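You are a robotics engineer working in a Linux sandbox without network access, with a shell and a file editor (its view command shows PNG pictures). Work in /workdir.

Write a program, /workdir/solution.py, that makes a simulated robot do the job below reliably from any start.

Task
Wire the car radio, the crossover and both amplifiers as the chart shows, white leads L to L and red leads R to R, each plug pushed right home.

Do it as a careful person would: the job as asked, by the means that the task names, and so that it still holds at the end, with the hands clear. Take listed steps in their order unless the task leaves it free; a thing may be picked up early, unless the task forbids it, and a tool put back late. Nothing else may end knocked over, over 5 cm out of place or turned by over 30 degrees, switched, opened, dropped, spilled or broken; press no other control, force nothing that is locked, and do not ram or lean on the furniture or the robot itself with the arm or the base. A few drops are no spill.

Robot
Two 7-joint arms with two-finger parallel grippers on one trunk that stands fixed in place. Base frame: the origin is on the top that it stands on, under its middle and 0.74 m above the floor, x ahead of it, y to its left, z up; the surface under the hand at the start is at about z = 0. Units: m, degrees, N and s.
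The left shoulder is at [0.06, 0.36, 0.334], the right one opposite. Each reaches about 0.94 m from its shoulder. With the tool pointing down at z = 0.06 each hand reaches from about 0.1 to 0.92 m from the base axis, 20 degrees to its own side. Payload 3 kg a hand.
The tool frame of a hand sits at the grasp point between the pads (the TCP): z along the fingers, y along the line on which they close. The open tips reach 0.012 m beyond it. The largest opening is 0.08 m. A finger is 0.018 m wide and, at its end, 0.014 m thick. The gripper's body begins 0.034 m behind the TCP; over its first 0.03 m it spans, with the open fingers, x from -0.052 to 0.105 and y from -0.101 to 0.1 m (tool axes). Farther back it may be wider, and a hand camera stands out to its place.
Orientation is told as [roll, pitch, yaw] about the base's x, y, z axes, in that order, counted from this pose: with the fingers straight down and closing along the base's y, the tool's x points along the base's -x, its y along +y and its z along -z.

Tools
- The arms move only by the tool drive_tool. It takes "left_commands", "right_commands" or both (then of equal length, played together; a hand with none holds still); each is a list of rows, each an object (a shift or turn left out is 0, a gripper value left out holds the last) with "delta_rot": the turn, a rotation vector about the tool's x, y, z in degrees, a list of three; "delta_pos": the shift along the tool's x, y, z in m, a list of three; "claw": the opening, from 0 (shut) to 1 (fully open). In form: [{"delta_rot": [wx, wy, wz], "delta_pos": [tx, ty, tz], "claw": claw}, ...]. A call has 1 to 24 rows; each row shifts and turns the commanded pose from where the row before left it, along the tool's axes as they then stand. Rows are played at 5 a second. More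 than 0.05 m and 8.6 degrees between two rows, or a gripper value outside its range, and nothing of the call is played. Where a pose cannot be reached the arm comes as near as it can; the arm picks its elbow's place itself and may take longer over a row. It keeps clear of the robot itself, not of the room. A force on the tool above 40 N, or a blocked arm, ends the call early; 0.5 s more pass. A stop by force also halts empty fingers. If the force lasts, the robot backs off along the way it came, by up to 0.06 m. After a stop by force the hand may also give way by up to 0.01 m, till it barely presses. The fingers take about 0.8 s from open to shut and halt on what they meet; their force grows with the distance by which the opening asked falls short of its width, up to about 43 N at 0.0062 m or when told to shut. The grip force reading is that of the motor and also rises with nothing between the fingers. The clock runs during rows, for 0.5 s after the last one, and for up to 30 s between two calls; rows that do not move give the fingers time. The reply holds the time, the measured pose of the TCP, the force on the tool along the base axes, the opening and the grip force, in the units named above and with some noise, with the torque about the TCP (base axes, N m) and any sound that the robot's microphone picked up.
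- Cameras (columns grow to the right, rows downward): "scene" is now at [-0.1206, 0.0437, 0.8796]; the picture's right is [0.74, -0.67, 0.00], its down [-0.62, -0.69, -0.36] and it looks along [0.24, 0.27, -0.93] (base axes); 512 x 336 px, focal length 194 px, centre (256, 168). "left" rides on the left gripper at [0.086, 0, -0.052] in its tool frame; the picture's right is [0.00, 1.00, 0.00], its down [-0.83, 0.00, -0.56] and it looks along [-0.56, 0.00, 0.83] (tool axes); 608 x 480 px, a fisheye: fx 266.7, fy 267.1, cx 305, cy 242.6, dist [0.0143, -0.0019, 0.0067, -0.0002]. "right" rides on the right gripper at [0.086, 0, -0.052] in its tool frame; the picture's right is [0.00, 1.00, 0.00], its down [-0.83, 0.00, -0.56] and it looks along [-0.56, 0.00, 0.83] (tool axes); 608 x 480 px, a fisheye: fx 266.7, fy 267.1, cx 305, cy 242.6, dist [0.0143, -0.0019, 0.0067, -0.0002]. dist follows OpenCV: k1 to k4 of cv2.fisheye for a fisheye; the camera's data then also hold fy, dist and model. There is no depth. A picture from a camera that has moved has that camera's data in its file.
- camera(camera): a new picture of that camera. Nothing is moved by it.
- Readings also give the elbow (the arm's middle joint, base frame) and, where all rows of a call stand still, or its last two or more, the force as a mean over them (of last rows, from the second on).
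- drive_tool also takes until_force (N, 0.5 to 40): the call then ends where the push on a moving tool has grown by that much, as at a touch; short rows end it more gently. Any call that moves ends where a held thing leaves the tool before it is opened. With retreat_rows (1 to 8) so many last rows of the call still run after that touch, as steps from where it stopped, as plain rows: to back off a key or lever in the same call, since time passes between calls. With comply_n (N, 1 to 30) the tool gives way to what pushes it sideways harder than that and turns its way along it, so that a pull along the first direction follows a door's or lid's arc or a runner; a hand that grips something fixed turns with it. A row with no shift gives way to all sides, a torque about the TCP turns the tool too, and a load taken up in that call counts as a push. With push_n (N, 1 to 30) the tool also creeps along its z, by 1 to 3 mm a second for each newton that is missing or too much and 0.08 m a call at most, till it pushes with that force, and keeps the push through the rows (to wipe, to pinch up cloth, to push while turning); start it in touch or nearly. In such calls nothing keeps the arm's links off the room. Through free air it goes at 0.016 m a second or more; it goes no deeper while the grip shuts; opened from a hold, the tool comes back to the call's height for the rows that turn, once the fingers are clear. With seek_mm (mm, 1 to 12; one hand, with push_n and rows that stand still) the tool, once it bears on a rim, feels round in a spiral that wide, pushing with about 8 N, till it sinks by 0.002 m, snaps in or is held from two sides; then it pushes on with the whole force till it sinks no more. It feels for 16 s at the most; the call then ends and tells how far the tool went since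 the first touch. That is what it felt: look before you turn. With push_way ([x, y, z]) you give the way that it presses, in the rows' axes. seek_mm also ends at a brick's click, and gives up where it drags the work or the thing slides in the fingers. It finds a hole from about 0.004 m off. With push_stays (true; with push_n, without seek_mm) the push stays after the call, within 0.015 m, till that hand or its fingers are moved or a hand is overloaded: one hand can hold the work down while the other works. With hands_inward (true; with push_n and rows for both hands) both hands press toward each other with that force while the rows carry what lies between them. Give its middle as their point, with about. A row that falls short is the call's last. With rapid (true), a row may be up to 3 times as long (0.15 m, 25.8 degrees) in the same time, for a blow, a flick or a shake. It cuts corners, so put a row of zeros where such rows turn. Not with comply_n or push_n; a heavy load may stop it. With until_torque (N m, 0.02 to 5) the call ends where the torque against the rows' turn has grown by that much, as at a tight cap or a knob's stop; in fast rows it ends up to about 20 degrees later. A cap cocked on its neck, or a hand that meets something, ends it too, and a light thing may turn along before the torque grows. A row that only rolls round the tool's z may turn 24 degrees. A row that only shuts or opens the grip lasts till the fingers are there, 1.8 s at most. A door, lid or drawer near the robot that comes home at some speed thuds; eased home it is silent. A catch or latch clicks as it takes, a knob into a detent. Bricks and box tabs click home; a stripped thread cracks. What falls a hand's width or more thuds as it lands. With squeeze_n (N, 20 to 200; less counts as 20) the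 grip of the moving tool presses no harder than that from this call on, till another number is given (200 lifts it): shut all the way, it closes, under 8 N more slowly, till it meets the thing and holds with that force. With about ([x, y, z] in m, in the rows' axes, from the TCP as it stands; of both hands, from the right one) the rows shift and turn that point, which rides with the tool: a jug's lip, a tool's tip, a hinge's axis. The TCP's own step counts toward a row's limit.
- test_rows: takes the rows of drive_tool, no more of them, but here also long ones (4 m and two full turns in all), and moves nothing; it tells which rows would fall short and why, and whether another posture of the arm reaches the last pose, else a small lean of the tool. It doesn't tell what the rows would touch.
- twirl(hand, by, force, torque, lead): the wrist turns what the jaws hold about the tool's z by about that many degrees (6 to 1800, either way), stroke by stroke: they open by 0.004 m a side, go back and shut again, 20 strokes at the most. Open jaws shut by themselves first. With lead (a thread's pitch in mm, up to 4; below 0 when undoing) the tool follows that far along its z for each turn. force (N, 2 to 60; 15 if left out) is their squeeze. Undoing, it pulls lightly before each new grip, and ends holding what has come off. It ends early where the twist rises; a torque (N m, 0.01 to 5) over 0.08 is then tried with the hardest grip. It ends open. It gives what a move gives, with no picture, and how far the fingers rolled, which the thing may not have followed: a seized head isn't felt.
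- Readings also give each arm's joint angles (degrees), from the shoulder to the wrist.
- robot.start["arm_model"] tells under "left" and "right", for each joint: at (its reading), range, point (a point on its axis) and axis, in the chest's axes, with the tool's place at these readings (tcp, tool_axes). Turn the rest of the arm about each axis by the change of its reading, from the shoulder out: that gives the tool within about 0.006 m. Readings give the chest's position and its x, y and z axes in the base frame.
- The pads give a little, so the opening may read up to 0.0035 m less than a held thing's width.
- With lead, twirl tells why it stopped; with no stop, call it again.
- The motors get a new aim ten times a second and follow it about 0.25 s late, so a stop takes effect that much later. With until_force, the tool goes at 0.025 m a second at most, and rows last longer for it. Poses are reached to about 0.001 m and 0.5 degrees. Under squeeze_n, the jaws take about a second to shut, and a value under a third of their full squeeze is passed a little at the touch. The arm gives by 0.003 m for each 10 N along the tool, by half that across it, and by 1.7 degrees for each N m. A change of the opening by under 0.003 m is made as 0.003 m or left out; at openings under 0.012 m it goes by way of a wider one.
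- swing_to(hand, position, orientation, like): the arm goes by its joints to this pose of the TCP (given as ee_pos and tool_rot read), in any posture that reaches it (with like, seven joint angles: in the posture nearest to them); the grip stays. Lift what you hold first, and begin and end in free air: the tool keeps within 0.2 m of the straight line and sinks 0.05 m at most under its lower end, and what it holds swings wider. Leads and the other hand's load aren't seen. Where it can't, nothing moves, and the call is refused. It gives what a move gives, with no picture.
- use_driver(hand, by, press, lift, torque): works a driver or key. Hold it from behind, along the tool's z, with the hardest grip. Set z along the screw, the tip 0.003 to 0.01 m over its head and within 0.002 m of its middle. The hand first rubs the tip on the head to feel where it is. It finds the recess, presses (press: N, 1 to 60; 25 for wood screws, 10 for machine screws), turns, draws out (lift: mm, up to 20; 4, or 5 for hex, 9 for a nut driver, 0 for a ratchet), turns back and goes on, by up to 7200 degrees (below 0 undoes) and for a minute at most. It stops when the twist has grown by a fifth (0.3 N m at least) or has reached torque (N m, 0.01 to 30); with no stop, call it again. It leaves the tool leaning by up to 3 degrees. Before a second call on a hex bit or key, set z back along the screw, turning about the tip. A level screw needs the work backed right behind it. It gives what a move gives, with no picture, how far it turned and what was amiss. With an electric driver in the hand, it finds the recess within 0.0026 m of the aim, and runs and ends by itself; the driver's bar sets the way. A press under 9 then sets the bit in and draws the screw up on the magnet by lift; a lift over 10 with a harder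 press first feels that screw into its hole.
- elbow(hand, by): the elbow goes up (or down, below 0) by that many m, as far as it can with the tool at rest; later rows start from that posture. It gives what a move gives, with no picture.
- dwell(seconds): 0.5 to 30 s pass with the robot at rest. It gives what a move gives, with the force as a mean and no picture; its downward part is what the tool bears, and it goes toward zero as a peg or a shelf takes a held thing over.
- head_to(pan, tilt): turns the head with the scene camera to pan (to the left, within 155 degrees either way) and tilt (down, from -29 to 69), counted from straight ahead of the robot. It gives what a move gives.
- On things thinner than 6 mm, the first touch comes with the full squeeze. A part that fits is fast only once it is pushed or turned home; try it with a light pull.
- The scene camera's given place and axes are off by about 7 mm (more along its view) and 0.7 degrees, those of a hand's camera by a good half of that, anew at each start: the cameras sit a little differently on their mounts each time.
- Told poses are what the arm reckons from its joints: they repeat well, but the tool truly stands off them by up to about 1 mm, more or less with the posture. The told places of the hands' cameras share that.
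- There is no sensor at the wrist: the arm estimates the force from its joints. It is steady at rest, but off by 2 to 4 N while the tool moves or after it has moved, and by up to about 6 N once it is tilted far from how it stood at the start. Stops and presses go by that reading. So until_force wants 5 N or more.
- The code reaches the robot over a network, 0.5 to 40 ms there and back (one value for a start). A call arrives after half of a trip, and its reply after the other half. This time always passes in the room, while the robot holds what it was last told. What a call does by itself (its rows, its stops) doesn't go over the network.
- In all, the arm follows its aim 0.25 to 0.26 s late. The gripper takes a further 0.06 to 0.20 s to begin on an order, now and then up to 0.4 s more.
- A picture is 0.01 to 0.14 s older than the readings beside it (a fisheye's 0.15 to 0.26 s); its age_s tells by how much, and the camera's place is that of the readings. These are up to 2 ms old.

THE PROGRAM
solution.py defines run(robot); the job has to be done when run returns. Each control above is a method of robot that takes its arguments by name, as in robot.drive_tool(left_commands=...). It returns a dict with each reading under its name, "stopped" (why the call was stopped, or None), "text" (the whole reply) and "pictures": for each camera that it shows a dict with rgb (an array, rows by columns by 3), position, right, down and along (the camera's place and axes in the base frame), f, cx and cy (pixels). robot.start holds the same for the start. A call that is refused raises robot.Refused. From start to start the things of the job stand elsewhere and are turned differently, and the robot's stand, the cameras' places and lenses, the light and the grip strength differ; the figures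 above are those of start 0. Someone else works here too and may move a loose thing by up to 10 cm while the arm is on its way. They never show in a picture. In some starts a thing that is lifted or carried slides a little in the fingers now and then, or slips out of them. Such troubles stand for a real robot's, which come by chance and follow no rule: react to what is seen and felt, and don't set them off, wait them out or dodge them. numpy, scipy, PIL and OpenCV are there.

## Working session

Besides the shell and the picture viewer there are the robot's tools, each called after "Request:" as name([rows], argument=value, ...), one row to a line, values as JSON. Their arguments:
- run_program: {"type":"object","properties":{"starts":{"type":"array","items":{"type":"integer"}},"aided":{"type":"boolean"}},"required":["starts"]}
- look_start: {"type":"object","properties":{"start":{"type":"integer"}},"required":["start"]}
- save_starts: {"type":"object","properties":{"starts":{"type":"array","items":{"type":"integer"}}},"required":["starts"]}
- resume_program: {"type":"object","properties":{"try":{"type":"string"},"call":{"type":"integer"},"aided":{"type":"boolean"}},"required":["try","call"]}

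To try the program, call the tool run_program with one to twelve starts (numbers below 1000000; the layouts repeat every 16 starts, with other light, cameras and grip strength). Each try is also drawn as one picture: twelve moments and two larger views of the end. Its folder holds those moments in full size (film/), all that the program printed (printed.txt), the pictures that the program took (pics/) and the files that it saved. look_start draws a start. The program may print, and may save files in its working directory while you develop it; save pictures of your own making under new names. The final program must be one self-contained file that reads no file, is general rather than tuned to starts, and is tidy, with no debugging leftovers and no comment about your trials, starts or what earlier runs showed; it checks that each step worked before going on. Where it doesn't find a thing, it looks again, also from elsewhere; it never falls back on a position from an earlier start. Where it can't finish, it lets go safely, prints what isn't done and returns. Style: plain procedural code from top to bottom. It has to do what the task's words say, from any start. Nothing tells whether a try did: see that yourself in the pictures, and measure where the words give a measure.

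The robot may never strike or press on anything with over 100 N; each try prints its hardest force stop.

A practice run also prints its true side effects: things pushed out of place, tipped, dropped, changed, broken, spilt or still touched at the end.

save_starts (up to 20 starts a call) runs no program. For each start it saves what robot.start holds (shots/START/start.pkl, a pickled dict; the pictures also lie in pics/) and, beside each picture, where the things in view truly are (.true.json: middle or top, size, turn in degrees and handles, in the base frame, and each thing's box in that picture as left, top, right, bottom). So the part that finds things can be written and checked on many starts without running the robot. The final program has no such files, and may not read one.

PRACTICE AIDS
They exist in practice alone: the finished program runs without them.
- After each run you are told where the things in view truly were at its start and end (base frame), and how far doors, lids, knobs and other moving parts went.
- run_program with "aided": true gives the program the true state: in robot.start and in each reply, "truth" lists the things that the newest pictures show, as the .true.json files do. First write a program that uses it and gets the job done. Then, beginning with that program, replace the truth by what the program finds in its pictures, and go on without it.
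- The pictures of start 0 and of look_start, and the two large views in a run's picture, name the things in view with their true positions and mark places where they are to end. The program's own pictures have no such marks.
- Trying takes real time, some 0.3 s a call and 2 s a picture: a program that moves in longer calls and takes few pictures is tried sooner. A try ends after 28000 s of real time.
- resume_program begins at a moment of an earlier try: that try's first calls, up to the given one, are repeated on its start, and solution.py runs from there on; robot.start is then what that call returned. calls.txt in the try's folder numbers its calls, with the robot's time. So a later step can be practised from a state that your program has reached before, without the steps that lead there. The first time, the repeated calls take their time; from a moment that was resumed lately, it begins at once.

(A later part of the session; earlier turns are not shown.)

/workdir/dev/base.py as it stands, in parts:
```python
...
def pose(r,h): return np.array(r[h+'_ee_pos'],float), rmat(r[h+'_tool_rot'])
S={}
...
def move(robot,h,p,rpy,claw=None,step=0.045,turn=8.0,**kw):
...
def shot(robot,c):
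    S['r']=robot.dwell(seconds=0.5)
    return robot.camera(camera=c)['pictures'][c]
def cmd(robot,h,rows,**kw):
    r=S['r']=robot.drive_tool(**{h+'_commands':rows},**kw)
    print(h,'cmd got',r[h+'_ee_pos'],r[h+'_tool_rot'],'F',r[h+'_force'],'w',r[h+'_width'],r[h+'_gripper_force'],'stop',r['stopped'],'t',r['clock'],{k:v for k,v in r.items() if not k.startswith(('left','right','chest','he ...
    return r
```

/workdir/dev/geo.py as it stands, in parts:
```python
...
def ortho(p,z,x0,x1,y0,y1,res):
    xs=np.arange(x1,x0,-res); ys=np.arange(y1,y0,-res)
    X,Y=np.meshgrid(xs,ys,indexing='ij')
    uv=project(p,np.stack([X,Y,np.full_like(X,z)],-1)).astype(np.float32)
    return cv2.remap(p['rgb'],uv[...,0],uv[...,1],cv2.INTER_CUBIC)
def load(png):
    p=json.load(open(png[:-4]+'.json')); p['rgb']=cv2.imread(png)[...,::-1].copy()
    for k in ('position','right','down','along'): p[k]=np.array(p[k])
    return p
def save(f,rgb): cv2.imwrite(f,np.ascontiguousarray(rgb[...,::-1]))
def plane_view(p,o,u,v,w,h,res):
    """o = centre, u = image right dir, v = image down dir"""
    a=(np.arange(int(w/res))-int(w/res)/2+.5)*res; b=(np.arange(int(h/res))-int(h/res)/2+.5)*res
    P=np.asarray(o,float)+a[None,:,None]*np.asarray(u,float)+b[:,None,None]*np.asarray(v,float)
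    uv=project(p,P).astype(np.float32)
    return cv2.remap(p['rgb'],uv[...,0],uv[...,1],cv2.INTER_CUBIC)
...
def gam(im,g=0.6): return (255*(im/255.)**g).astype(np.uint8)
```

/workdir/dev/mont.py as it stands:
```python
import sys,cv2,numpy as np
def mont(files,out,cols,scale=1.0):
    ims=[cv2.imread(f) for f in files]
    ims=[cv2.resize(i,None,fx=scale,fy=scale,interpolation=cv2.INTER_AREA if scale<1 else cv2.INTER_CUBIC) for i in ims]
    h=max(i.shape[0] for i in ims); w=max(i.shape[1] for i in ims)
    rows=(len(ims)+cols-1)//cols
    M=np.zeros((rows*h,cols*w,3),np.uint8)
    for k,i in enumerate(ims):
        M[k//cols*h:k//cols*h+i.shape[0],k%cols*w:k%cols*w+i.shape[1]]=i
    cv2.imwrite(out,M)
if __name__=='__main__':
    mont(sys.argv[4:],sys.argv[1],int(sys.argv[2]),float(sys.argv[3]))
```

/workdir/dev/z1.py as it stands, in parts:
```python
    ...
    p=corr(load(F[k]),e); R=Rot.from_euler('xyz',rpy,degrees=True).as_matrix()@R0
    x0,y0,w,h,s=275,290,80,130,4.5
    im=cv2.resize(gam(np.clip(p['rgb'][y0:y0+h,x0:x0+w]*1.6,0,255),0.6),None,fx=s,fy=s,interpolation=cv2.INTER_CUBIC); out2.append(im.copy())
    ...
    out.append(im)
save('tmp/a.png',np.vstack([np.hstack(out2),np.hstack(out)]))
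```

Request:
resume_program(try="runs/005_start2", call=19)

```text
start 2: the program ran to its end; ended at 55 s after 32 calls; force stops 0; side effects: none; picture: runs/006_start2/film.png
truly, at the start (base frame, m): white audio lead middle [0.297, 0.353, 0.006]; white plug middle [0.218, 0.251, 0.006], turned -45.0 degrees; white plug middle [0.25, 0.239, 0.007], turned 10.0 degrees; red audio lead middle [0.298, 0.303, 0.003]; red plug middle [0.284, 0.174, 0.006], turned -2.0 degrees; red plug middle [0.327, 0.173, 0.006], turned -3.0 degrees; white audio lead middle [0.326, 0.097, 0.009]; white plug middle [0.324, 0.009, 0.006], turned -45.0 degrees; white plug middle [0.367, -0.003, 0.006], turned -21.0 degrees; red audio lead middle [0.189, 0.046, 0.003]; red plug middle [0.209, -0.084, 0.006], turned -149.0 degrees; red plug middle [0.25, -0.07, 0.006], turned 6.0 degrees; white audio lead middle [0.16, -0.214, 0.003]; white plug middle [0.07, -0.119, 0.006], turned 21.0 degrees; white plug middle [0.106, -0.094, 0.006], turned 21.0 degrees; red audio lead middle [0.299, -0.263, 0.003]
truly, at the end (base frame, m): white audio lead middle [0.297, 0.353, 0.006]; white plug middle [0.218, 0.251, 0.006], turned -45.0 degrees; white plug middle [0.25, 0.239, 0.007], turned 10.0 degrees; red audio lead middle [0.298, 0.303, 0.003]; red plug middle [0.284, 0.174, 0.006], turned -2.0 degrees; red plug middle [0.327, 0.173, 0.006], turned -3.0 degrees; white audio lead middle [0.326, 0.097, 0.009]; white plug middle [0.324, 0.009, 0.006], turned -45.0 degrees; white plug middle [0.367, -0.003, 0.006], turned -21.0 degrees; red audio lead middle [0.189, 0.046, 0.003]; red plug middle [0.209, -0.084, 0.006], turned -149.0 degrees; red plug middle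 [0.25, -0.07, 0.006], turned 6.0 degrees; white audio lead middle [0.159, -0.214, 0.003]; white plug middle [0.07, -0.119, 0.006], turned 22.0 degrees; white plug middle [0.106, -0.095, 0.006], turned 18.0 degrees; red audio lead middle [0.287, -0.246, 0.004]
d got [0.3714, -0.164, 0.0397] [0.2, 0.3, -0.1] F [0.6, -1.5, -0.5] w 0.0106 38.0 stop None t 22.3 {}
right cmd got [0.373, -0.1639, 0.0398] [0.2, 0.3, -0.1] F [0.0, -0.8, -0.4] w 0.0106 38.0 stop None t 23.6 {}
right cmd got [0.3731, -0.1639, 0.0397] [0.2, 0.5, 0.0] F [-5.6, -0.6, 1.3] w 0.0106 37.8 stop None t 24.9 {}
right cmd got [0.3731, -0.1639, 0.0397] [0.1, 0.6, 0.1] F [-8.5, -0.4, 2.1] w 0.0106 37.7 stop None t 26.2 {}
right cmd got [0.3731, -0.1639, 0.0397] [-0.1, 0.6, 0.0] F [-14.7, 0.5, 3.8] w 0.0106 38.1 stop None t 27.5 {}
right cmd got [0.3731, -0.1639, 0.0397] [-0.1, 0.7, 0.0] F [-17.6, 0.5, 4.7] w 0.0106 37.9 stop None t 28.8 {}
right cmd got [0.3733, -0.164, 0.0393] [-0.2, 0.9, 0.1] F [-22.1, 0.8, 5.2] w 0.0106 37.8 stop None t 30.1 {}
right cmd got [0.3738, -0.164, 0.0386] [-0.2, 1.0, 0.1] F [-23.5, 1.1, 4.7] w 0.0106 38.0 stop None t 31.5 {}
right cmd got [0.3743, -0.164, 0.0382] [-0.2, 1.1, 0.2] F [-25.7, 1.6, 3.8] w 0.0106 37.5 stop None t 32.8 {}
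right cmd got [0.3743, -0.164, 0.0381] [-0.2, 1.1, 0.1] F [-20.3, 1.4, 0.6] w 0.0106 38.2 stop None t 35.1 {}
right cmd got [0.3743, -0.164, 0.0381] [-0.2, 1.0, 0.1] F [-17.5, 1.3, -0.2] w 0.0106 38.3 stop None t 36.4 {}
right cmd got [0.3742, -0.1642, 0.0378] [-0.1, 0.9, 0.0] F [-11.9, 0.6, -1.9] w 0.0106 37.8 stop None t 37.7 {}
right cmd got [0.3742, -0.1642, 0.0379] [-0.1, 0.8, -0.1] F [-9.3, 0.3, -2.6] w 0.0106 37.8 stop None t 39.0 {}
right cmd got [0.3742, -0.1642, 0.0382] [0.0, 0.4, -0.2] F [-5.0, -0.3, -0.9] w 0.0106 38.0 stop None t 40.4 {}
right cmd got [0.3748, -0.1638, 0.0394] [0.1, 0.2, -0.4] F [-1.0, -0.7, 0.1] w 0.0106 38.0 stop None t 41.7 {}
right cmd got [0.3733, -0.164, 0.0394] [0.1, 0.2, -0.3] F [1.1, -1.0, -0.3] w 0.0106 37.9 stop None t 43.0 {}
right cmd got [0.3726, -0.1642, 0.0394] [0.1, 0.2, -0.3] F [1.5, -1.1, -0.4] w 0.0106 38.3 stop None t 44.3 {}
right cmd got [0.3713, -0.1642, 0.0393] [0.1, 0.2, -0.3] F [1.1, -1.2, -0.2] w 0.0275 0.1 stop None t 45.2 {}
right -> [ 0.3712 -0.1642  0.0892] got [0.371, -0.164, 0.0899] [0.1, 0.1, -0.4] F [1.0, -1.9, -1.6] w 0.0275 q [43.0, 3.0, -10.2, 161.7, 2.4, 15.4, 30.8] stop None t 47.3 []
right -> [ 0.38 -0.16  0.08] got [0.3808, -0.1603, 0.0801] [0.0, -0.1, 80.3] F [0.9, -1.8, -1.0] w 0.0796 q [32.8, 6.1, -0.8, 159.7, 0.5, 14.0, -48.8] stop None t 50.0 []
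right -> [ 0.36 -0.16  0.25] got [0.3616, -0.1599, 0.2502] [-0.2, 20.0, -0.3] F [2.6, -1.2, 0.5] w 0.0796 q [31.7, -15.6, -2.5, 146.4, 9.6, 67.1, 24.5] stop None t 53.8 []
```

```bash
cd /workdir; D=$(ls -d runs/* | tail -1); echo $D; head -14 $D/printed.txt | cut -c1-200; python3 dev/mont.py tmp/a.png 3 0.9 $(ls $D/pics/*.png | tail -5)
```

```text
runs/006_start2
right cmd got [0.37, -0.1641, 0.0399] [0.2, 0.3, -0.1] F [0.3, -1.2, -1.0] w 0.0106 37.7 stop None t 19.9 {}
right cmd got [0.3714, -0.164, 0.0397] [0.2, 0.3, -0.1] F [0.6, -1.5, -0.5] w 0.0106 38.0 stop None t 22.3 {}
right cmd got [0.373, -0.1639, 0.0398] [0.2, 0.3, -0.1] F [0.0, -0.8, -0.4] w 0.0106 38.0 stop None t 23.6 {}
right cmd got [0.3731, -0.1639, 0.0397] [0.2, 0.5, 0.0] F [-5.6, -0.6, 1.3] w 0.0106 37.8 stop None t 24.9 {}
right cmd got [0.3731, -0.1639, 0.0397] [0.1, 0.6, 0.1] F [-8.5, -0.4, 2.1] w 0.0106 37.7 stop None t 26.2 {}
right cmd got [0.3731, -0.1639, 0.0397] [-0.1, 0.6, 0.0] F [-14.7, 0.5, 3.8] w 0.0106 38.1 stop None t 27.5 {}
right cmd got [0.3731, -0.1639, 0.0397] [-0.1, 0.7, 0.0] F [-17.6, 0.5, 4.7] w 0.0106 37.9 stop None t 28.8 {}
right cmd got [0.3733, -0.164, 0.0393] [-0.2, 0.9, 0.1] F [-22.1, 0.8, 5.2] w 0.0106 37.8 stop None t 30.1 {}
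right cmd got [0.3738, -0.164, 0.0386] [-0.2, 1.0, 0.1] F [-23.5, 1.1, 4.7] w 0.0106 38.0 stop None t 31.5 {}
right cmd got [0.3743, -0.164, 0.0382] [-0.2, 1.1, 0.2] F [-25.7, 1.6, 3.8] w 0.0106 37.5 stop None t 32.8 {}
right cmd got [0.3743, -0.164, 0.0381] [-0.2, 1.1, 0.1] F [-20.3, 1.4, 0.6] w 0.0106 38.2 stop None t 35.1 {}
right cmd got [0.3743, -0.164, 0.0381] [-0.2, 1.0, 0.1] F [-17.5, 1.3, -0.2] w 0.0106 38.3 stop None t 36.4 {}
right cmd got [0.3742, -0.1642, 0.0378] [-0.1, 0.9, 0.0] F [-11.9, 0.6, -1.9] w 0.0106 37.8 stop None t 37.7 {}
right cmd got [0.3742, -0.1642, 0.0379] [-0.1, 0.8, -0.1] F [-9.3, 0.3, -2.6] w 0.0106 37.8 stop None t 39.0 {}
```

View /workdir/tmp/a.png

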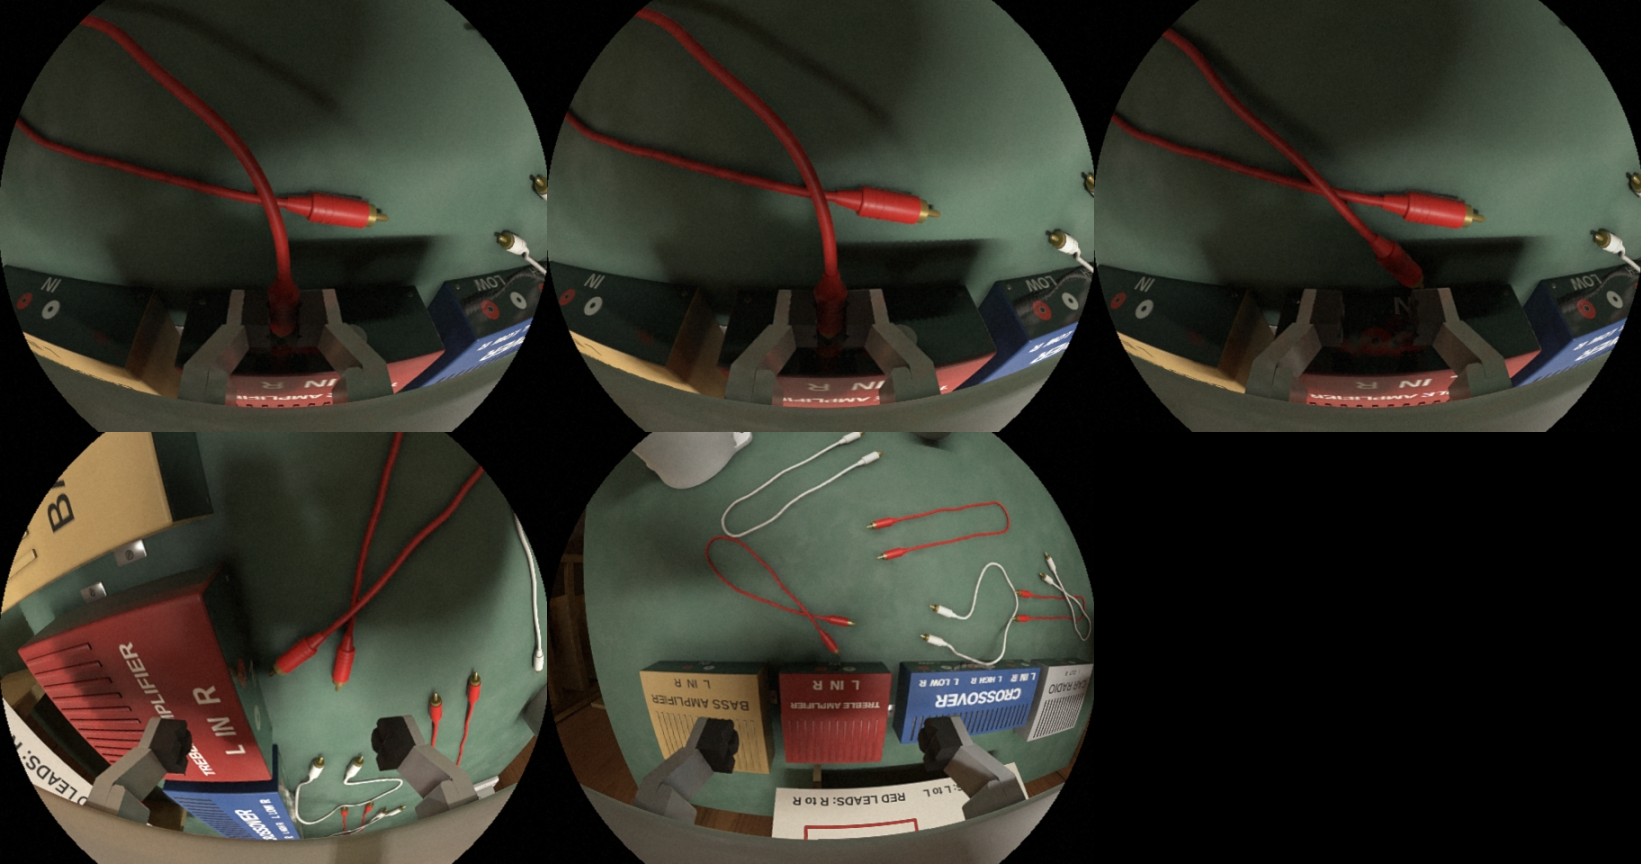

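```bash
cd /workdir; ls runs/006_start2/pics/; sed -e "s#runs/005_start2#runs/006_start2#" -e "s#^T=.*#T=[(-5,[0.37,-0.1641,0.0399],[0.2,0.3,-0.1]),(-4,[0.3743,-0.164,0.0382],[-0.2,1.1,0.2]),(-3,[0.3713,-0.1642,0.0393],[0.1,0.2,-0.3])]#" -e "s#0.007+r#0.0095+r#" -e "s#275,290,80,130,4.5#275,305,80,105,6#" -e "s#np.vstack(\[np.hstack(out2),np.hstack(out)\])#np.hstack([out2[0],out[0],out2[1],out[1]])#" dev/z1.py > dev/z2.py; python3 dev/z2.py
```

```text
027_right.json
027_right.png
040_right.json
040_right.png
053_right.json
053_right.png
058_right.json
058_right.png
061_right.json
061_right.png
```

View /workdir/tmp/a.png

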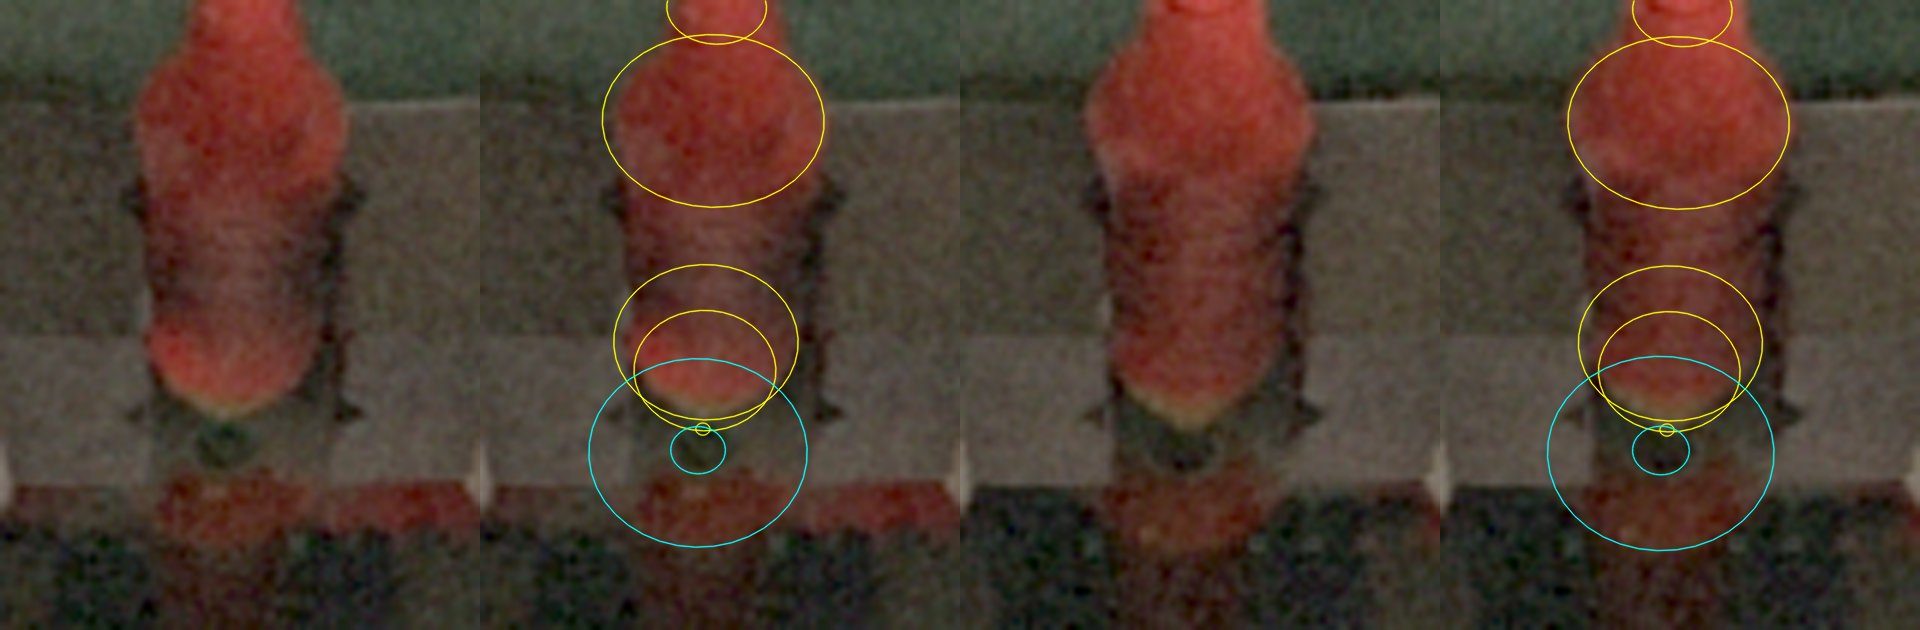

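```bash
cd /workdir; cat >> dev/base.py <<'E'
def settle(robot,h,p,n=2):
    for k in range(n):
        q,R=pose(S['r'],h)
        d=np.array(p)-q
        if np.abs(d[1:]).max()<0.00015 and abs(d[0])<0.001: break
        S['r']=robot.drive_tool(**{h+'_commands':[{'delta_pos':(R.T@d).tolist()},{}]})
E
cat > dev/e1.py <<'E'
def run(robot):
    S['r']=robot.start; h='right'
    for y,z in [(-0.1644,z) for z in (0.0405,0.0412,0.0419,0.0426,0.0433,0.044,0.0447)]:
        settle(robot,h,[0.370,y,z],3)
        a=S['r'][h+'_ee_pos']
        r=robot.drive_tool(right_commands=[{'delta_pos':[-0.001,0,0]}]*12,until_force=5); S['r']=r
        print(a,r[h+'_ee_pos'],r[h+'_force'],r['stopped'])
        if z==0.0426: shot(robot,h)
        S['r']=robot.drive_tool(right_commands=[{'delta_pos':[r[h+'_ee_pos'][0]-0.370,0,0]},{}])
    shot(robot,h)
E
cat dev/base.py dev/e1.py > solution.py
```

```text
(no output)
```

Request:
resume_program(try="runs/005_start2", call=19)

```text
start 2: the program ran to its end; ended at 61 s after 39 calls; force stops 0; side effects: au red lead a is still touched; picture: runs/007_start2/film.png
truly, at the start (base frame, m): white audio lead middle [0.297, 0.353, 0.006]; white plug middle [0.218, 0.251, 0.006], turned -45.0 degrees; white plug middle [0.25, 0.239, 0.007], turned 10.0 degrees; red audio lead middle [0.298, 0.303, 0.003]; red plug middle [0.284, 0.174, 0.006], turned -2.0 degrees; red plug middle [0.327, 0.173, 0.006], turned -3.0 degrees; white audio lead middle [0.326, 0.097, 0.009]; white plug middle [0.324, 0.009, 0.006], turned -45.0 degrees; white plug middle [0.367, -0.003, 0.006], turned -21.0 degrees; red audio lead middle [0.189, 0.046, 0.003]; red plug middle [0.209, -0.084, 0.006], turned -149.0 degrees; red plug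 middle [0.25, -0.07, 0.006], turned 6.0 degrees; white audio lead middle [0.16, -0.214, 0.003]; white plug middle [0.07, -0.119, 0.006], turned 21.0 degrees; white plug middle [0.106, -0.094, 0.006], turned 21.0 degrees; red audio lead middle [0.299, -0.263, 0.003]
truly, at the end (base frame, m): white audio lead middle [0.297, 0.353, 0.006]; white plug middle [0.218, 0.251, 0.006], turned -45.0 degrees; white plug middle [0.25, 0.239, 0.007], turned 10.0 degrees; red audio lead middle [0.298, 0.303, 0.003]; red plug middle [0.284, 0.174, 0.006], turned -2.0 degrees; red plug middle [0.327, 0.173, 0.006], turned -3.0 degrees; white audio lead middle [0.326, 0.097, 0.009]; white plug middle [0.324, 0.009, 0.006], turned -45.0 degrees; white plug middle [0.367, -0.003, 0.006], turned -21.0 degrees; red audio lead middle [0.189, 0.046, 0.003]; red plug middle [0.209, -0.084, 0.006], turned -149.0 degrees; red plug middle [0.25, -0.07, 0.006], turned 6.0 degrees; white audio lead middle [0.157, -0.216, 0.003]; white plug middle [0.07, -0.119, 0.006], turned 24.0 degrees; white plug middle [0.106, -0.095, 0.006], turned 22.0 degrees; red audio lead middle [0.284, -0.236, 0.011]
[0.3692, -0.1642, 0.041] [0.3729, -0.1643, 0.0409] [0.5, -2.4, 0.7] stopped in row 6 (right hand): the force on the tool changed by as much as was asked; the commanded pose now lies on the row's line, as far along as the tool got
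[0.37, -0.1645, 0.0409] [0.3744, -0.1644, 0.041] [-0.4, -2.2, -0.4] stopped in row 8 (right hand): the force on the tool changed by as much as was asked; the commanded pose now lies on the row's line, as far along as the tool got
[0.3702, -0.1642, 0.0413] [0.3745, -0.1643, 0.041] [-1.2, -0.7, 0.8] stopped in row 8 (right hand): the force on the tool changed by as much as was asked; the commanded pose now lies on the row's line, as far along as the tool got
[0.3694, -0.1644, 0.043] [0.3749, -0.1643, 0.0415] [-0.3, -1.5, 0.8] stopped in row 9 (right hand): the force on the tool changed by as much as was asked; the commanded pose now lies on the row's line, as far along as the tool got
[0.3699, -0.1647, 0.0434] [0.3731, -0.1646, 0.0423] [-0.2, -2.3, 0.3] stopped in row 6 (right hand): the force on the tool changed by as much as was asked; the commanded pose now lies on the row's line, as far along as the tool got
[0.3694, -0.164, 0.0439] [0.3754, -0.1642, 0.0433] [-2.4, -3.9, 0.6] stopped in row 10 (right hand): the force on the tool changed by as much as was asked; the commanded pose now lies on the row's line, as far along as the tool got
[0.3701, -0.1643, 0.045] [0.3736, -0.1644, 0.0445] [0.7, -1.4, -0.3] stopped in row 7 (right hand): the force on the tool changed by as much as was asked; the commanded pose now lies on the row's line, as far along as the tool got
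```

```bash
cd /workdir; sed -e "s#runs/005_start2#runs/007_start2#" -e "s#^T=.*#T=[(-2,[0.3749,-0.1643,0.0415],[0.2,0.3,-0.1]),(-1,[0.370,-0.1644,0.0447],[0.2,0.3,-0.1])]#" -e "s#0.007+r#0.0095+r#" -e "s#275,290,80,130,4.5#275,305,80,105,6#" -e "s#np.vstack(\[np.hstack(out2),np.hstack(out)\])#np.hstack([out2[0],out[0],out2[1],out[1]])#" dev/z1.py > dev/z2.py; python3 dev/z2.py
cat > dev/e1.py <<'E'
def run(robot):
    S['r']=robot.start; h='right'
    settle(robot,h,[0.371,-0.1644,0.042],3)
    r=cmd(robot,h,[{},{},{}],push_n=15,push_way=[-1,0,0],seek_mm=4)
    print(r['text'][:600])
    shot(robot,h)
    r=cmd(robot,h,[{},{},{},{},{}],push_n=22,push_way=[-1,0,0])
    print(r['text'][:200])
    shot(robot,h)
    cmd(robot,h,[{'claw':0.35}])
    shot(robot,h)
    p,R=pose(S['r'],h)
    move(robot,h,p+[0,0,0.05],R,step=0.02)
    move(robot,h,[0.39,-0.16,0.08],[0,0,80],claw=1)
    shot(robot,h)
E
cat dev/base.py dev/e1.py > solution.py
```

```text
(no output)
```

View /workdir/tmp/a.png

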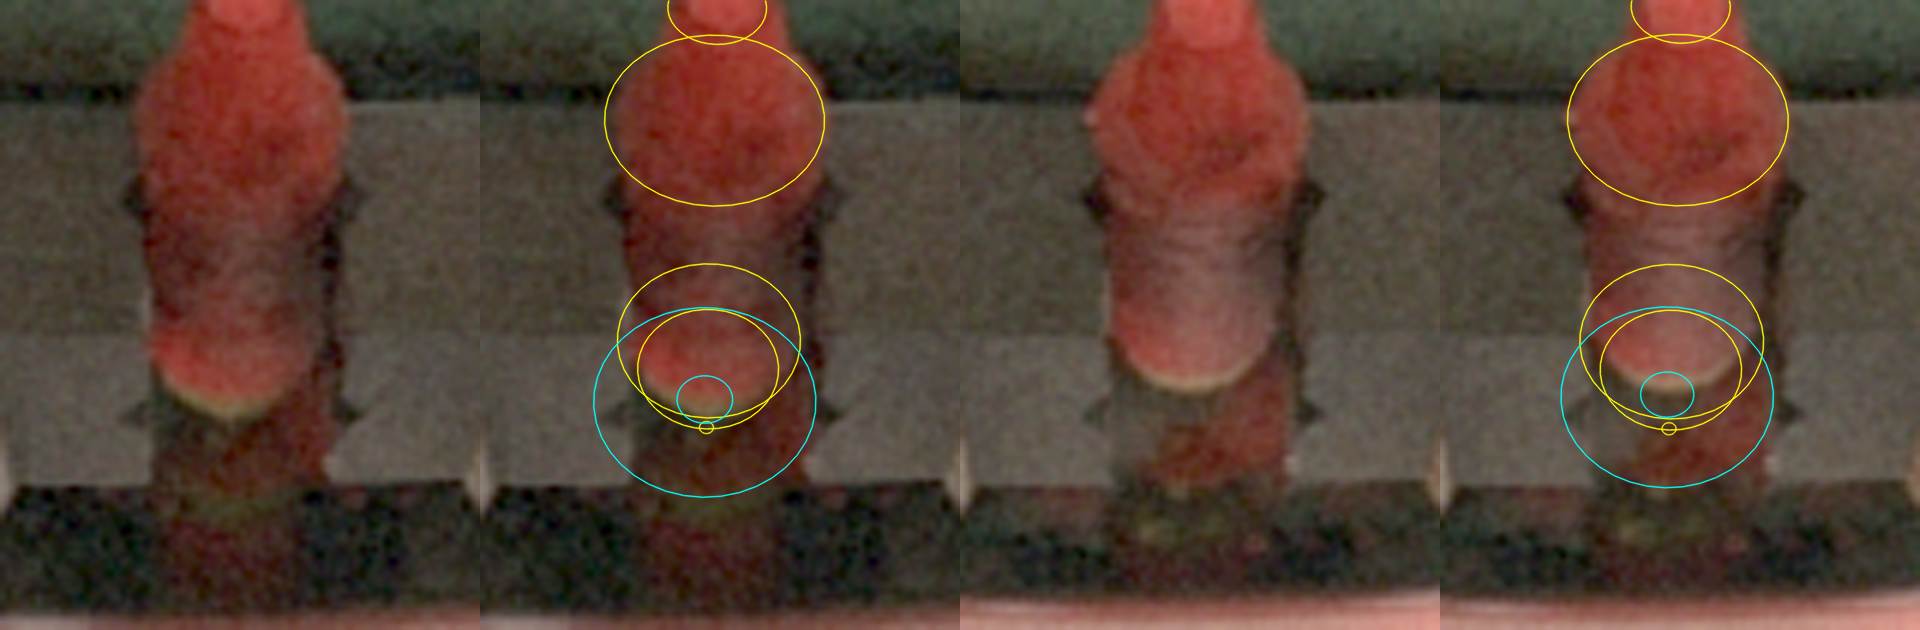

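Request:
resume_program(try="runs/005_start2", call=19)

```text
start 2: the program ran to its end; ended at 38 s after 16 calls; force stops 0; side effects: none; picture: runs/008_start2/film.png
truly, at the start (base frame, m): white audio lead middle [0.297, 0.353, 0.006]; white plug middle [0.218, 0.251, 0.006], turned -45.0 degrees; white plug middle [0.25, 0.239, 0.007], turned 10.0 degrees; red audio lead middle [0.298, 0.303, 0.003]; red plug middle [0.284, 0.174, 0.006], turned -2.0 degrees; red plug middle [0.327, 0.173, 0.006], turned -3.0 degrees; white audio lead middle [0.326, 0.097, 0.009]; white plug middle [0.324, 0.009, 0.006], turned -45.0 degrees; white plug middle [0.367, -0.003, 0.006], turned -21.0 degrees; red audio lead middle [0.189, 0.046, 0.003]; red plug middle [0.209, -0.084, 0.006], turned -149.0 degrees; red plug middle [0.25, -0.07, 0.006], turned 6.0 degrees; white audio lead middle [0.16, -0.214, 0.003]; white plug middle [0.07, -0.119, 0.006], turned 21.0 degrees; white plug middle [0.106, -0.094, 0.006], turned 21.0 degrees; red audio lead middle [0.299, -0.263, 0.003]
truly, at the end (base frame, m): white audio lead middle [0.297, 0.353, 0.006]; white plug middle [0.218, 0.251, 0.006], turned -45.0 degrees; white plug middle [0.25, 0.239, 0.007], turned 10.0 degrees; red audio lead middle [0.298, 0.303, 0.003]; red plug middle [0.284, 0.174, 0.006], turned -2.0 degrees; red plug middle [0.327, 0.173, 0.006], turned -3.0 degrees; white audio lead middle [0.326, 0.097, 0.009]; white plug middle [0.324, 0.009, 0.006], turned -45.0 degrees; white plug middle [0.367, -0.003, 0.006], turned -21.0 degrees; red audio lead middle [0.189, 0.046, 0.003]; red plug middle [0.209, -0.084, 0.006], turned -149.0 degrees; red plug middle [0.25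, -0.07, 0.006], turned 6.0 degrees; white audio lead middle [0.16, -0.214, 0.003]; white plug middle [0.07, -0.119, 0.006], turned 33.0 degrees; white plug middle [0.106, -0.095, 0.006], turned 17.0 degrees; red audio lead middle [0.29, -0.237, 0.01]
right cmd got [0.382, -0.1644, 0.0426] [0.4, 1.9, -0.1] F [-1.9, -2.3, 0.7] w 0.0106 38.1 stop stopped in row 3 (right hand): it sank and bears again, or is held from two sides; the commanded pose is now the measured one t 26.8 {'the right tool went since the first touch': [0.0071, 0.0, 0.0004], 'heard': 'snap'}
clock: 26.8
left_ee_pos: [0.4002, 0.3501, 0.2998]
left_tool_rot: [0.0, 0.0, 0.0]
left_force: [0.1, -0.5, -0.1]
left_mean force: [0.13, -0.47, -0.11]
left_wrist_torque: [0.15, 0.09, -0.08]
left_width: 0.0799
left_gripper_force: 0.0
left_joint angles: [5.0, -35.8, -3.3, 157.5, -2.2, 58.2, 3.5]
left_elbow: [-0.0569, 0.375, 0.6389]
right_ee_pos: [0.382, -0.1644, 0.0426]
right_tool_rot: [0.4, 1.9, -0.1]
right_force: [-1.9, -2.3, 0.7]
right_mean force: [-7.9, -1.37, 0.68]
right_wrist_torque: [0.13, -0.23, 0.13]
right_width: 0.0106
right_gripper_force: 38.1
right_joint angles: [35.7, 14.3, -2.5, 157.
right cmd got [0.3827, -0.1644, 0.0418] [0.2, 2.6, 0.3] F [-22.2, -0.6, 4.6] w 0.0106 37.9 stop None t 29.3 {}
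clock: 29.3
left_ee_pos: [0.4002, 0.3501, 0.2998]
left_tool_rot: [0.0, 0.0, 0.0]
left_force: [0.2, -0.5, -0.2]
left_mean force: [0.14, -0.49, -0.12]
left_wrist_torque: [0.15, 0.1, -0.08]
left_width: 0
right cmd got [0.3827, -0.1644, 0.0417] [0.2, 2.5, 0.3] F [-0.1, -2.5, -0.2] w 0.0275 0.1 stop None t 32.1 {}
right -> [ 0.3827 -0.1644  0.0917] got [0.389, -0.1642, 0.0926] [0.2, 1.9, -0.1] F [1.1, -1.0, 0.0] w 0.0275 q [38.0, 4.3, -6.7, 158.1, 5.0, 19.3, 26.6] stop None t 34.2 []
right -> [ 0.39 -0.16  0.08] got [0.3907, -0.1603, 0.08] [0.3, 0.1, 80.4] F [0.3, -2.0, -0.5] w 0.0796 q [28.7, 7.1, 2.2, 158.0, -0.7, 15.2, -48.8] stop None t 37.0 []
```

```bash
cd /workdir; D=$(ls -d runs/* | tail -1); python3 dev/mont.py tmp/a.png 3 1 $(ls $D/pics/*.png | tail -3)
```

```text
(no output)
```

View /workdir/tmp/a.png

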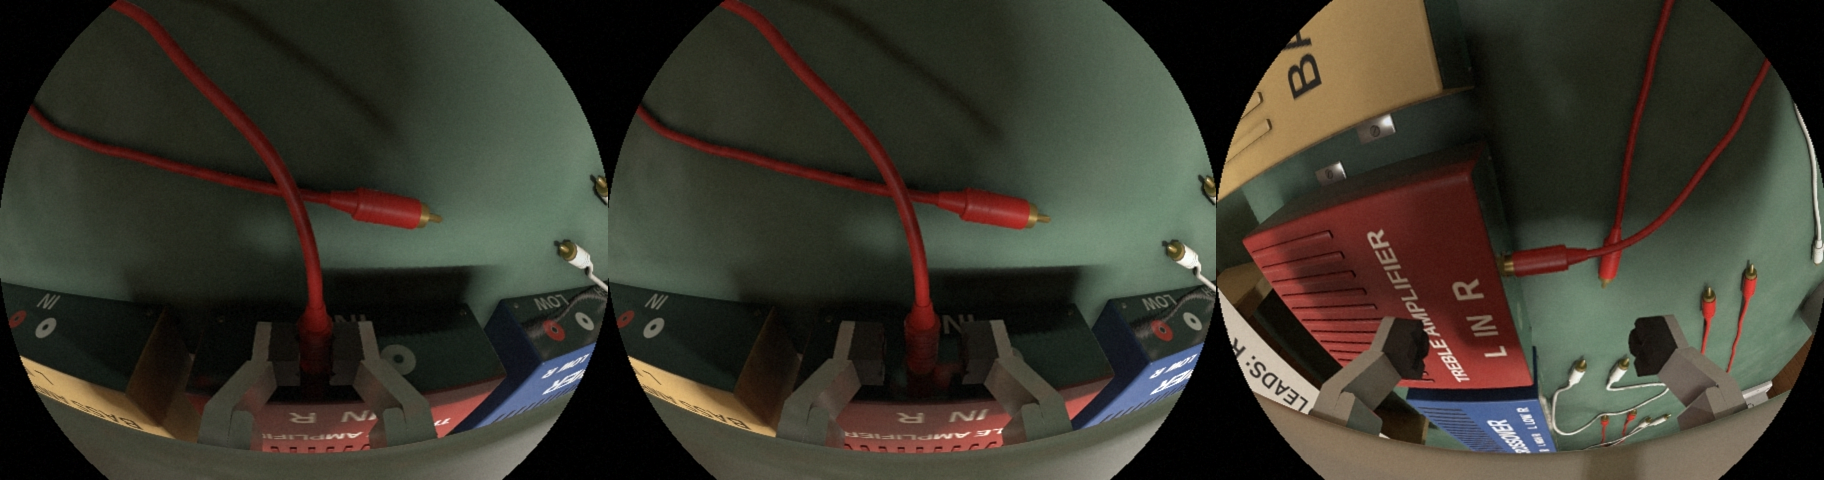

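```bash
cd /workdir; cat > dev/coarse.py <<'E'
import sys; sys.path.insert(0,'dev')
from geo import *
def tops(p):
    res=0.004; x1,y1=0.7,0.85
    im=cv2.GaussianBlur(ortho(p,0.048,0.25,x1,-0.7,y1,res).astype(np.float32),(0,0),1.0)+4
    R,G,B=im[...,0],im[...,1],im[...,2]
    M={'x':(B>1.25*R)&(B>1.1*G),'t':(R>1.7*G)&(B>0.7*G),'b':(R>1.05*G)&(R<1.55*G)&(G>1.35*B),'r':(R>0.92*G)&(R<1.25*G)&(B>0.8*G)&(B<1.15*G)}
    size={'x':(0.10,0.24),'t':(0.13,0.13),'b':(0.16,0.18),'r':(0.15,0.17)}
    out={}
    for k,m in M.items():
        m=m.astype(np.float32); d,w=[int(s/res)|1 for s in size[k]]
        a=cv2.boxFilter(m,-1,(w,d),normalize=False,borderType=cv2.BORDER_CONSTANT); b=cv2.boxFilter(m,-1,(w+10,d+10),normalize=False,borderType=cv2.BORDER_CONSTANT)
        s=a/(w*d)-(b-a)/((w+10)*(d+10)-w*d)
        _,v,_,(j,i)=cv2.minMaxLoc(s); out[k]=(x1-i*res,y1-j*res,v)
    return out
if __name__=='__main__':
    tiles=[]
    for s in range(16):
        d=pickle.load(open(f'shots/{s}/start.pkl','rb')); o=tops(d['pictures']['scene'])
        print(s,'x %.3f %.3f'%o['x'][:2],' '.join('%s %.3f %.3f (%.2f)'%(k,o[k][0]-o['x'][0],o[k][1]-o['x'][1],o[k][2]) for k in 'rtb'))
        c=min(('left','right'),key=lambda c:abs(d['pictures'][c]['position'][1]-o['x'][1]))
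        a=plane_view(d['pictures'][c],[o['x'][0]-0.03,o['x'][1],0.046],[0,-1,0],[-1,0,0],0.30,0.07,0.001)
        a2=plane_view(d['pictures']['right'],[o['x'][0]+0.16,o['x'][1]-0.1,0.15],[0,-1,0],[-0.26,0,-0.966],0.48,0.26,0.0016)
        tiles.append(gam(np.vstack([a2,a]),0.8))
    save('tmp/a.png',np.vstack([np.hstack(tiles[i*4:i*4+4]) for i in range(4)]))
E
python3 dev/coarse.py
```

```text
0 x 0.444 0.294 r -0.120 -0.908 (0.67) t 0.016 -0.224 (0.72) b 0.024 -0.420 (0.70)
1 x 0.452 0.190 r 0.012 0.244 (0.64) t 0.012 -0.216 (0.72) b 0.028 -0.396 (0.68)
2 x 0.468 0.094 r 0.020 0.248 (0.64) t 0.016 -0.220 (0.69) b 0.032 -0.416 (0.65)
3 x 0.460 0.070 r 0.020 0.244 (0.60) t 0.016 -0.220 (0.68) b 0.032 -0.420 (0.60)
4 x 0.484 0.274 r 0.144 -0.888 (0.70) t 0.012 -0.228 (0.66) b 0.024 -0.432 (0.60)
5 x 0.468 0.078 r 0.020 0.240 (0.69) t 0.012 -0.220 (0.74) b 0.028 -0.420 (0.69)
6 x 0.468 0.066 r 0.016 0.252 (0.63) t 0.020 -0.220 (0.61) b 0.036 -0.428 (0.63)
7 x 0.456 0.262 r 0.020 0.240 (0.67) t 0.012 -0.220 (0.76) b 0.028 -0.408 (0.63)
8 x 0.468 0.270 r -0.144 -0.884 (0.68) t 0.012 -0.224 (0.68) b 0.028 -0.404 (0.63)
9 x 0.468 0.074 r 0.016 0.248 (0.60) t 0.008 -0.224 (0.63) b 0.028 -0.428 (0.57)
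10 x 0.472 0.082 r -0.148 0.684 (0.64) t 0.008 -0.224 (0.66) b 0.020 -0.424 (0.64)
11 x 0.468 0.030 r 0.012 0.244 (0.61) t 0.016 -0.228 (0.58) b 0.040 -0.440 (0.52)
12 x 0.464 0.282 r -0.140 -0.896 (0.64) t 0.020 -0.228 (0.63) b 0.032 -0.432 (0.60)
13 x 0.472 0.282 r 0.156 -0.896 (0.67) t 0.012 -0.220 (0.71) b 0.028 -0.412 (0.68)
14 x 0.460 0.282 r 0.168 -0.896 (0.76) t 0.016 -0.224 (0.68) b 0.028 -0.420 (0.61)
15 x 0.468 0.286 r -0.144 -0.900 (0.67) t 0.016 -0.224 (0.66) b 0.028 -0.424 (0.61)
```

View /workdir/tmp/a.png

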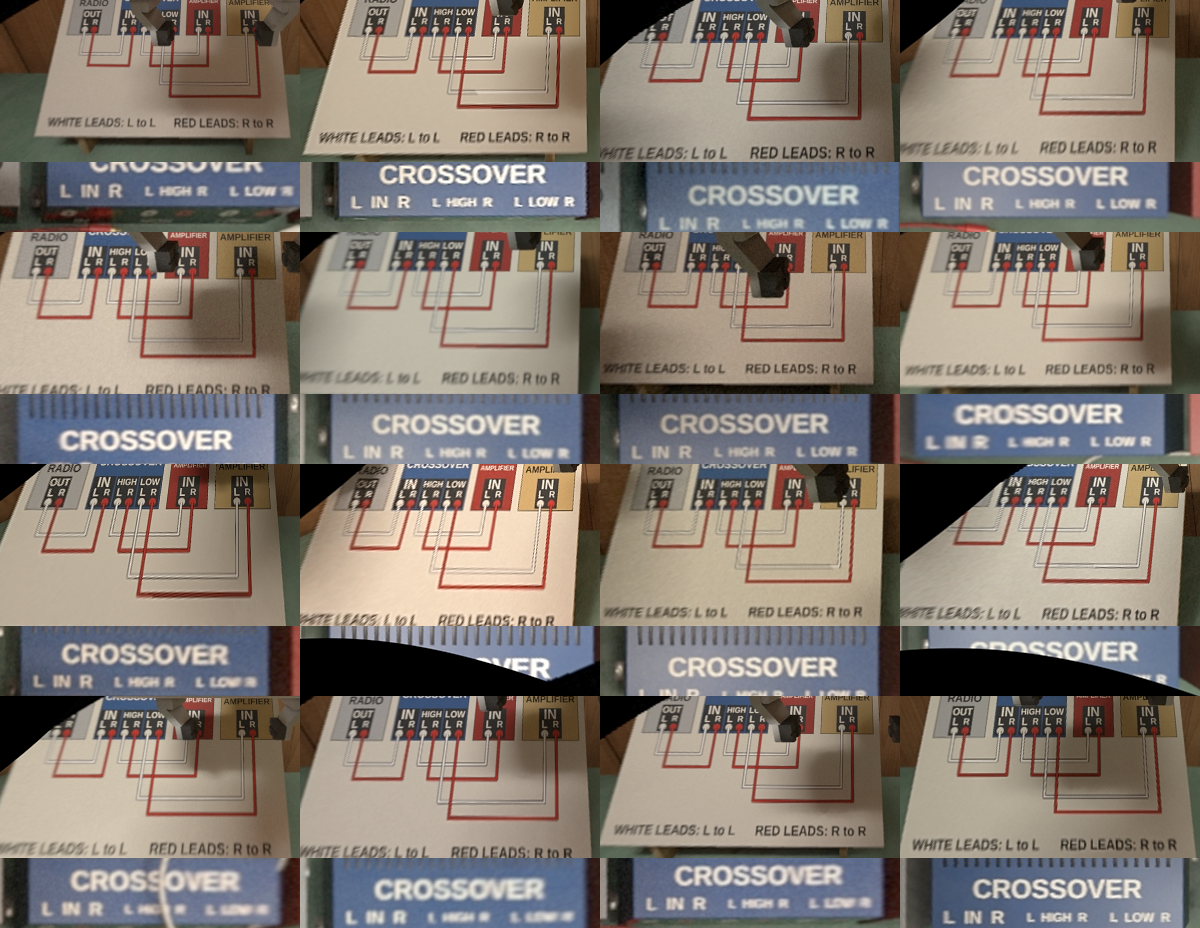

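```bash
cd /workdir; python3 - <<'E'
import sys; sys.path.insert(0,'dev')
from geo import *
t=[]
for s in (0,7,9,11):
    d=pickle.load(open(f'shots/{s}/start.pkl','rb'))
    im=gam(ortho(d['pictures']['scene'],-0.74,-1.0,1.6,-1.8,1.8,0.008),0.55).copy()
    for x in np.arange(-0.5,1.6,0.5): im[int((1.6-x)/0.008),::4]=255
    for y in np.arange(-1.5,1.8,0.5): im[::4,int((1.8-y)/0.008)]=255
    t.append(im)
top=np.hstack(t)
p=load('runs/003_start2/pics/024_right.png'); q=load('runs/004_start2/pics/037_left.png')
b=[gam(ortho(p,0.0,-0.1,0.3,-0.5,0.4,0.001)).copy(),gam(plane_view(q,[0,0,0.15],[0.47,-0.88,0],[0,0,-1],0.9,0.4,0.001)).copy()]
b[0][::100,::4]=255; b[0][::4,::100]=255; b[1][::50,::4]=255; b[1][::4,::50]=255
save('tmp/a.png',np.vstack([top,np.hstack(b)[:,:top.shape[1]]]))
E
```

```text
(no output)
```

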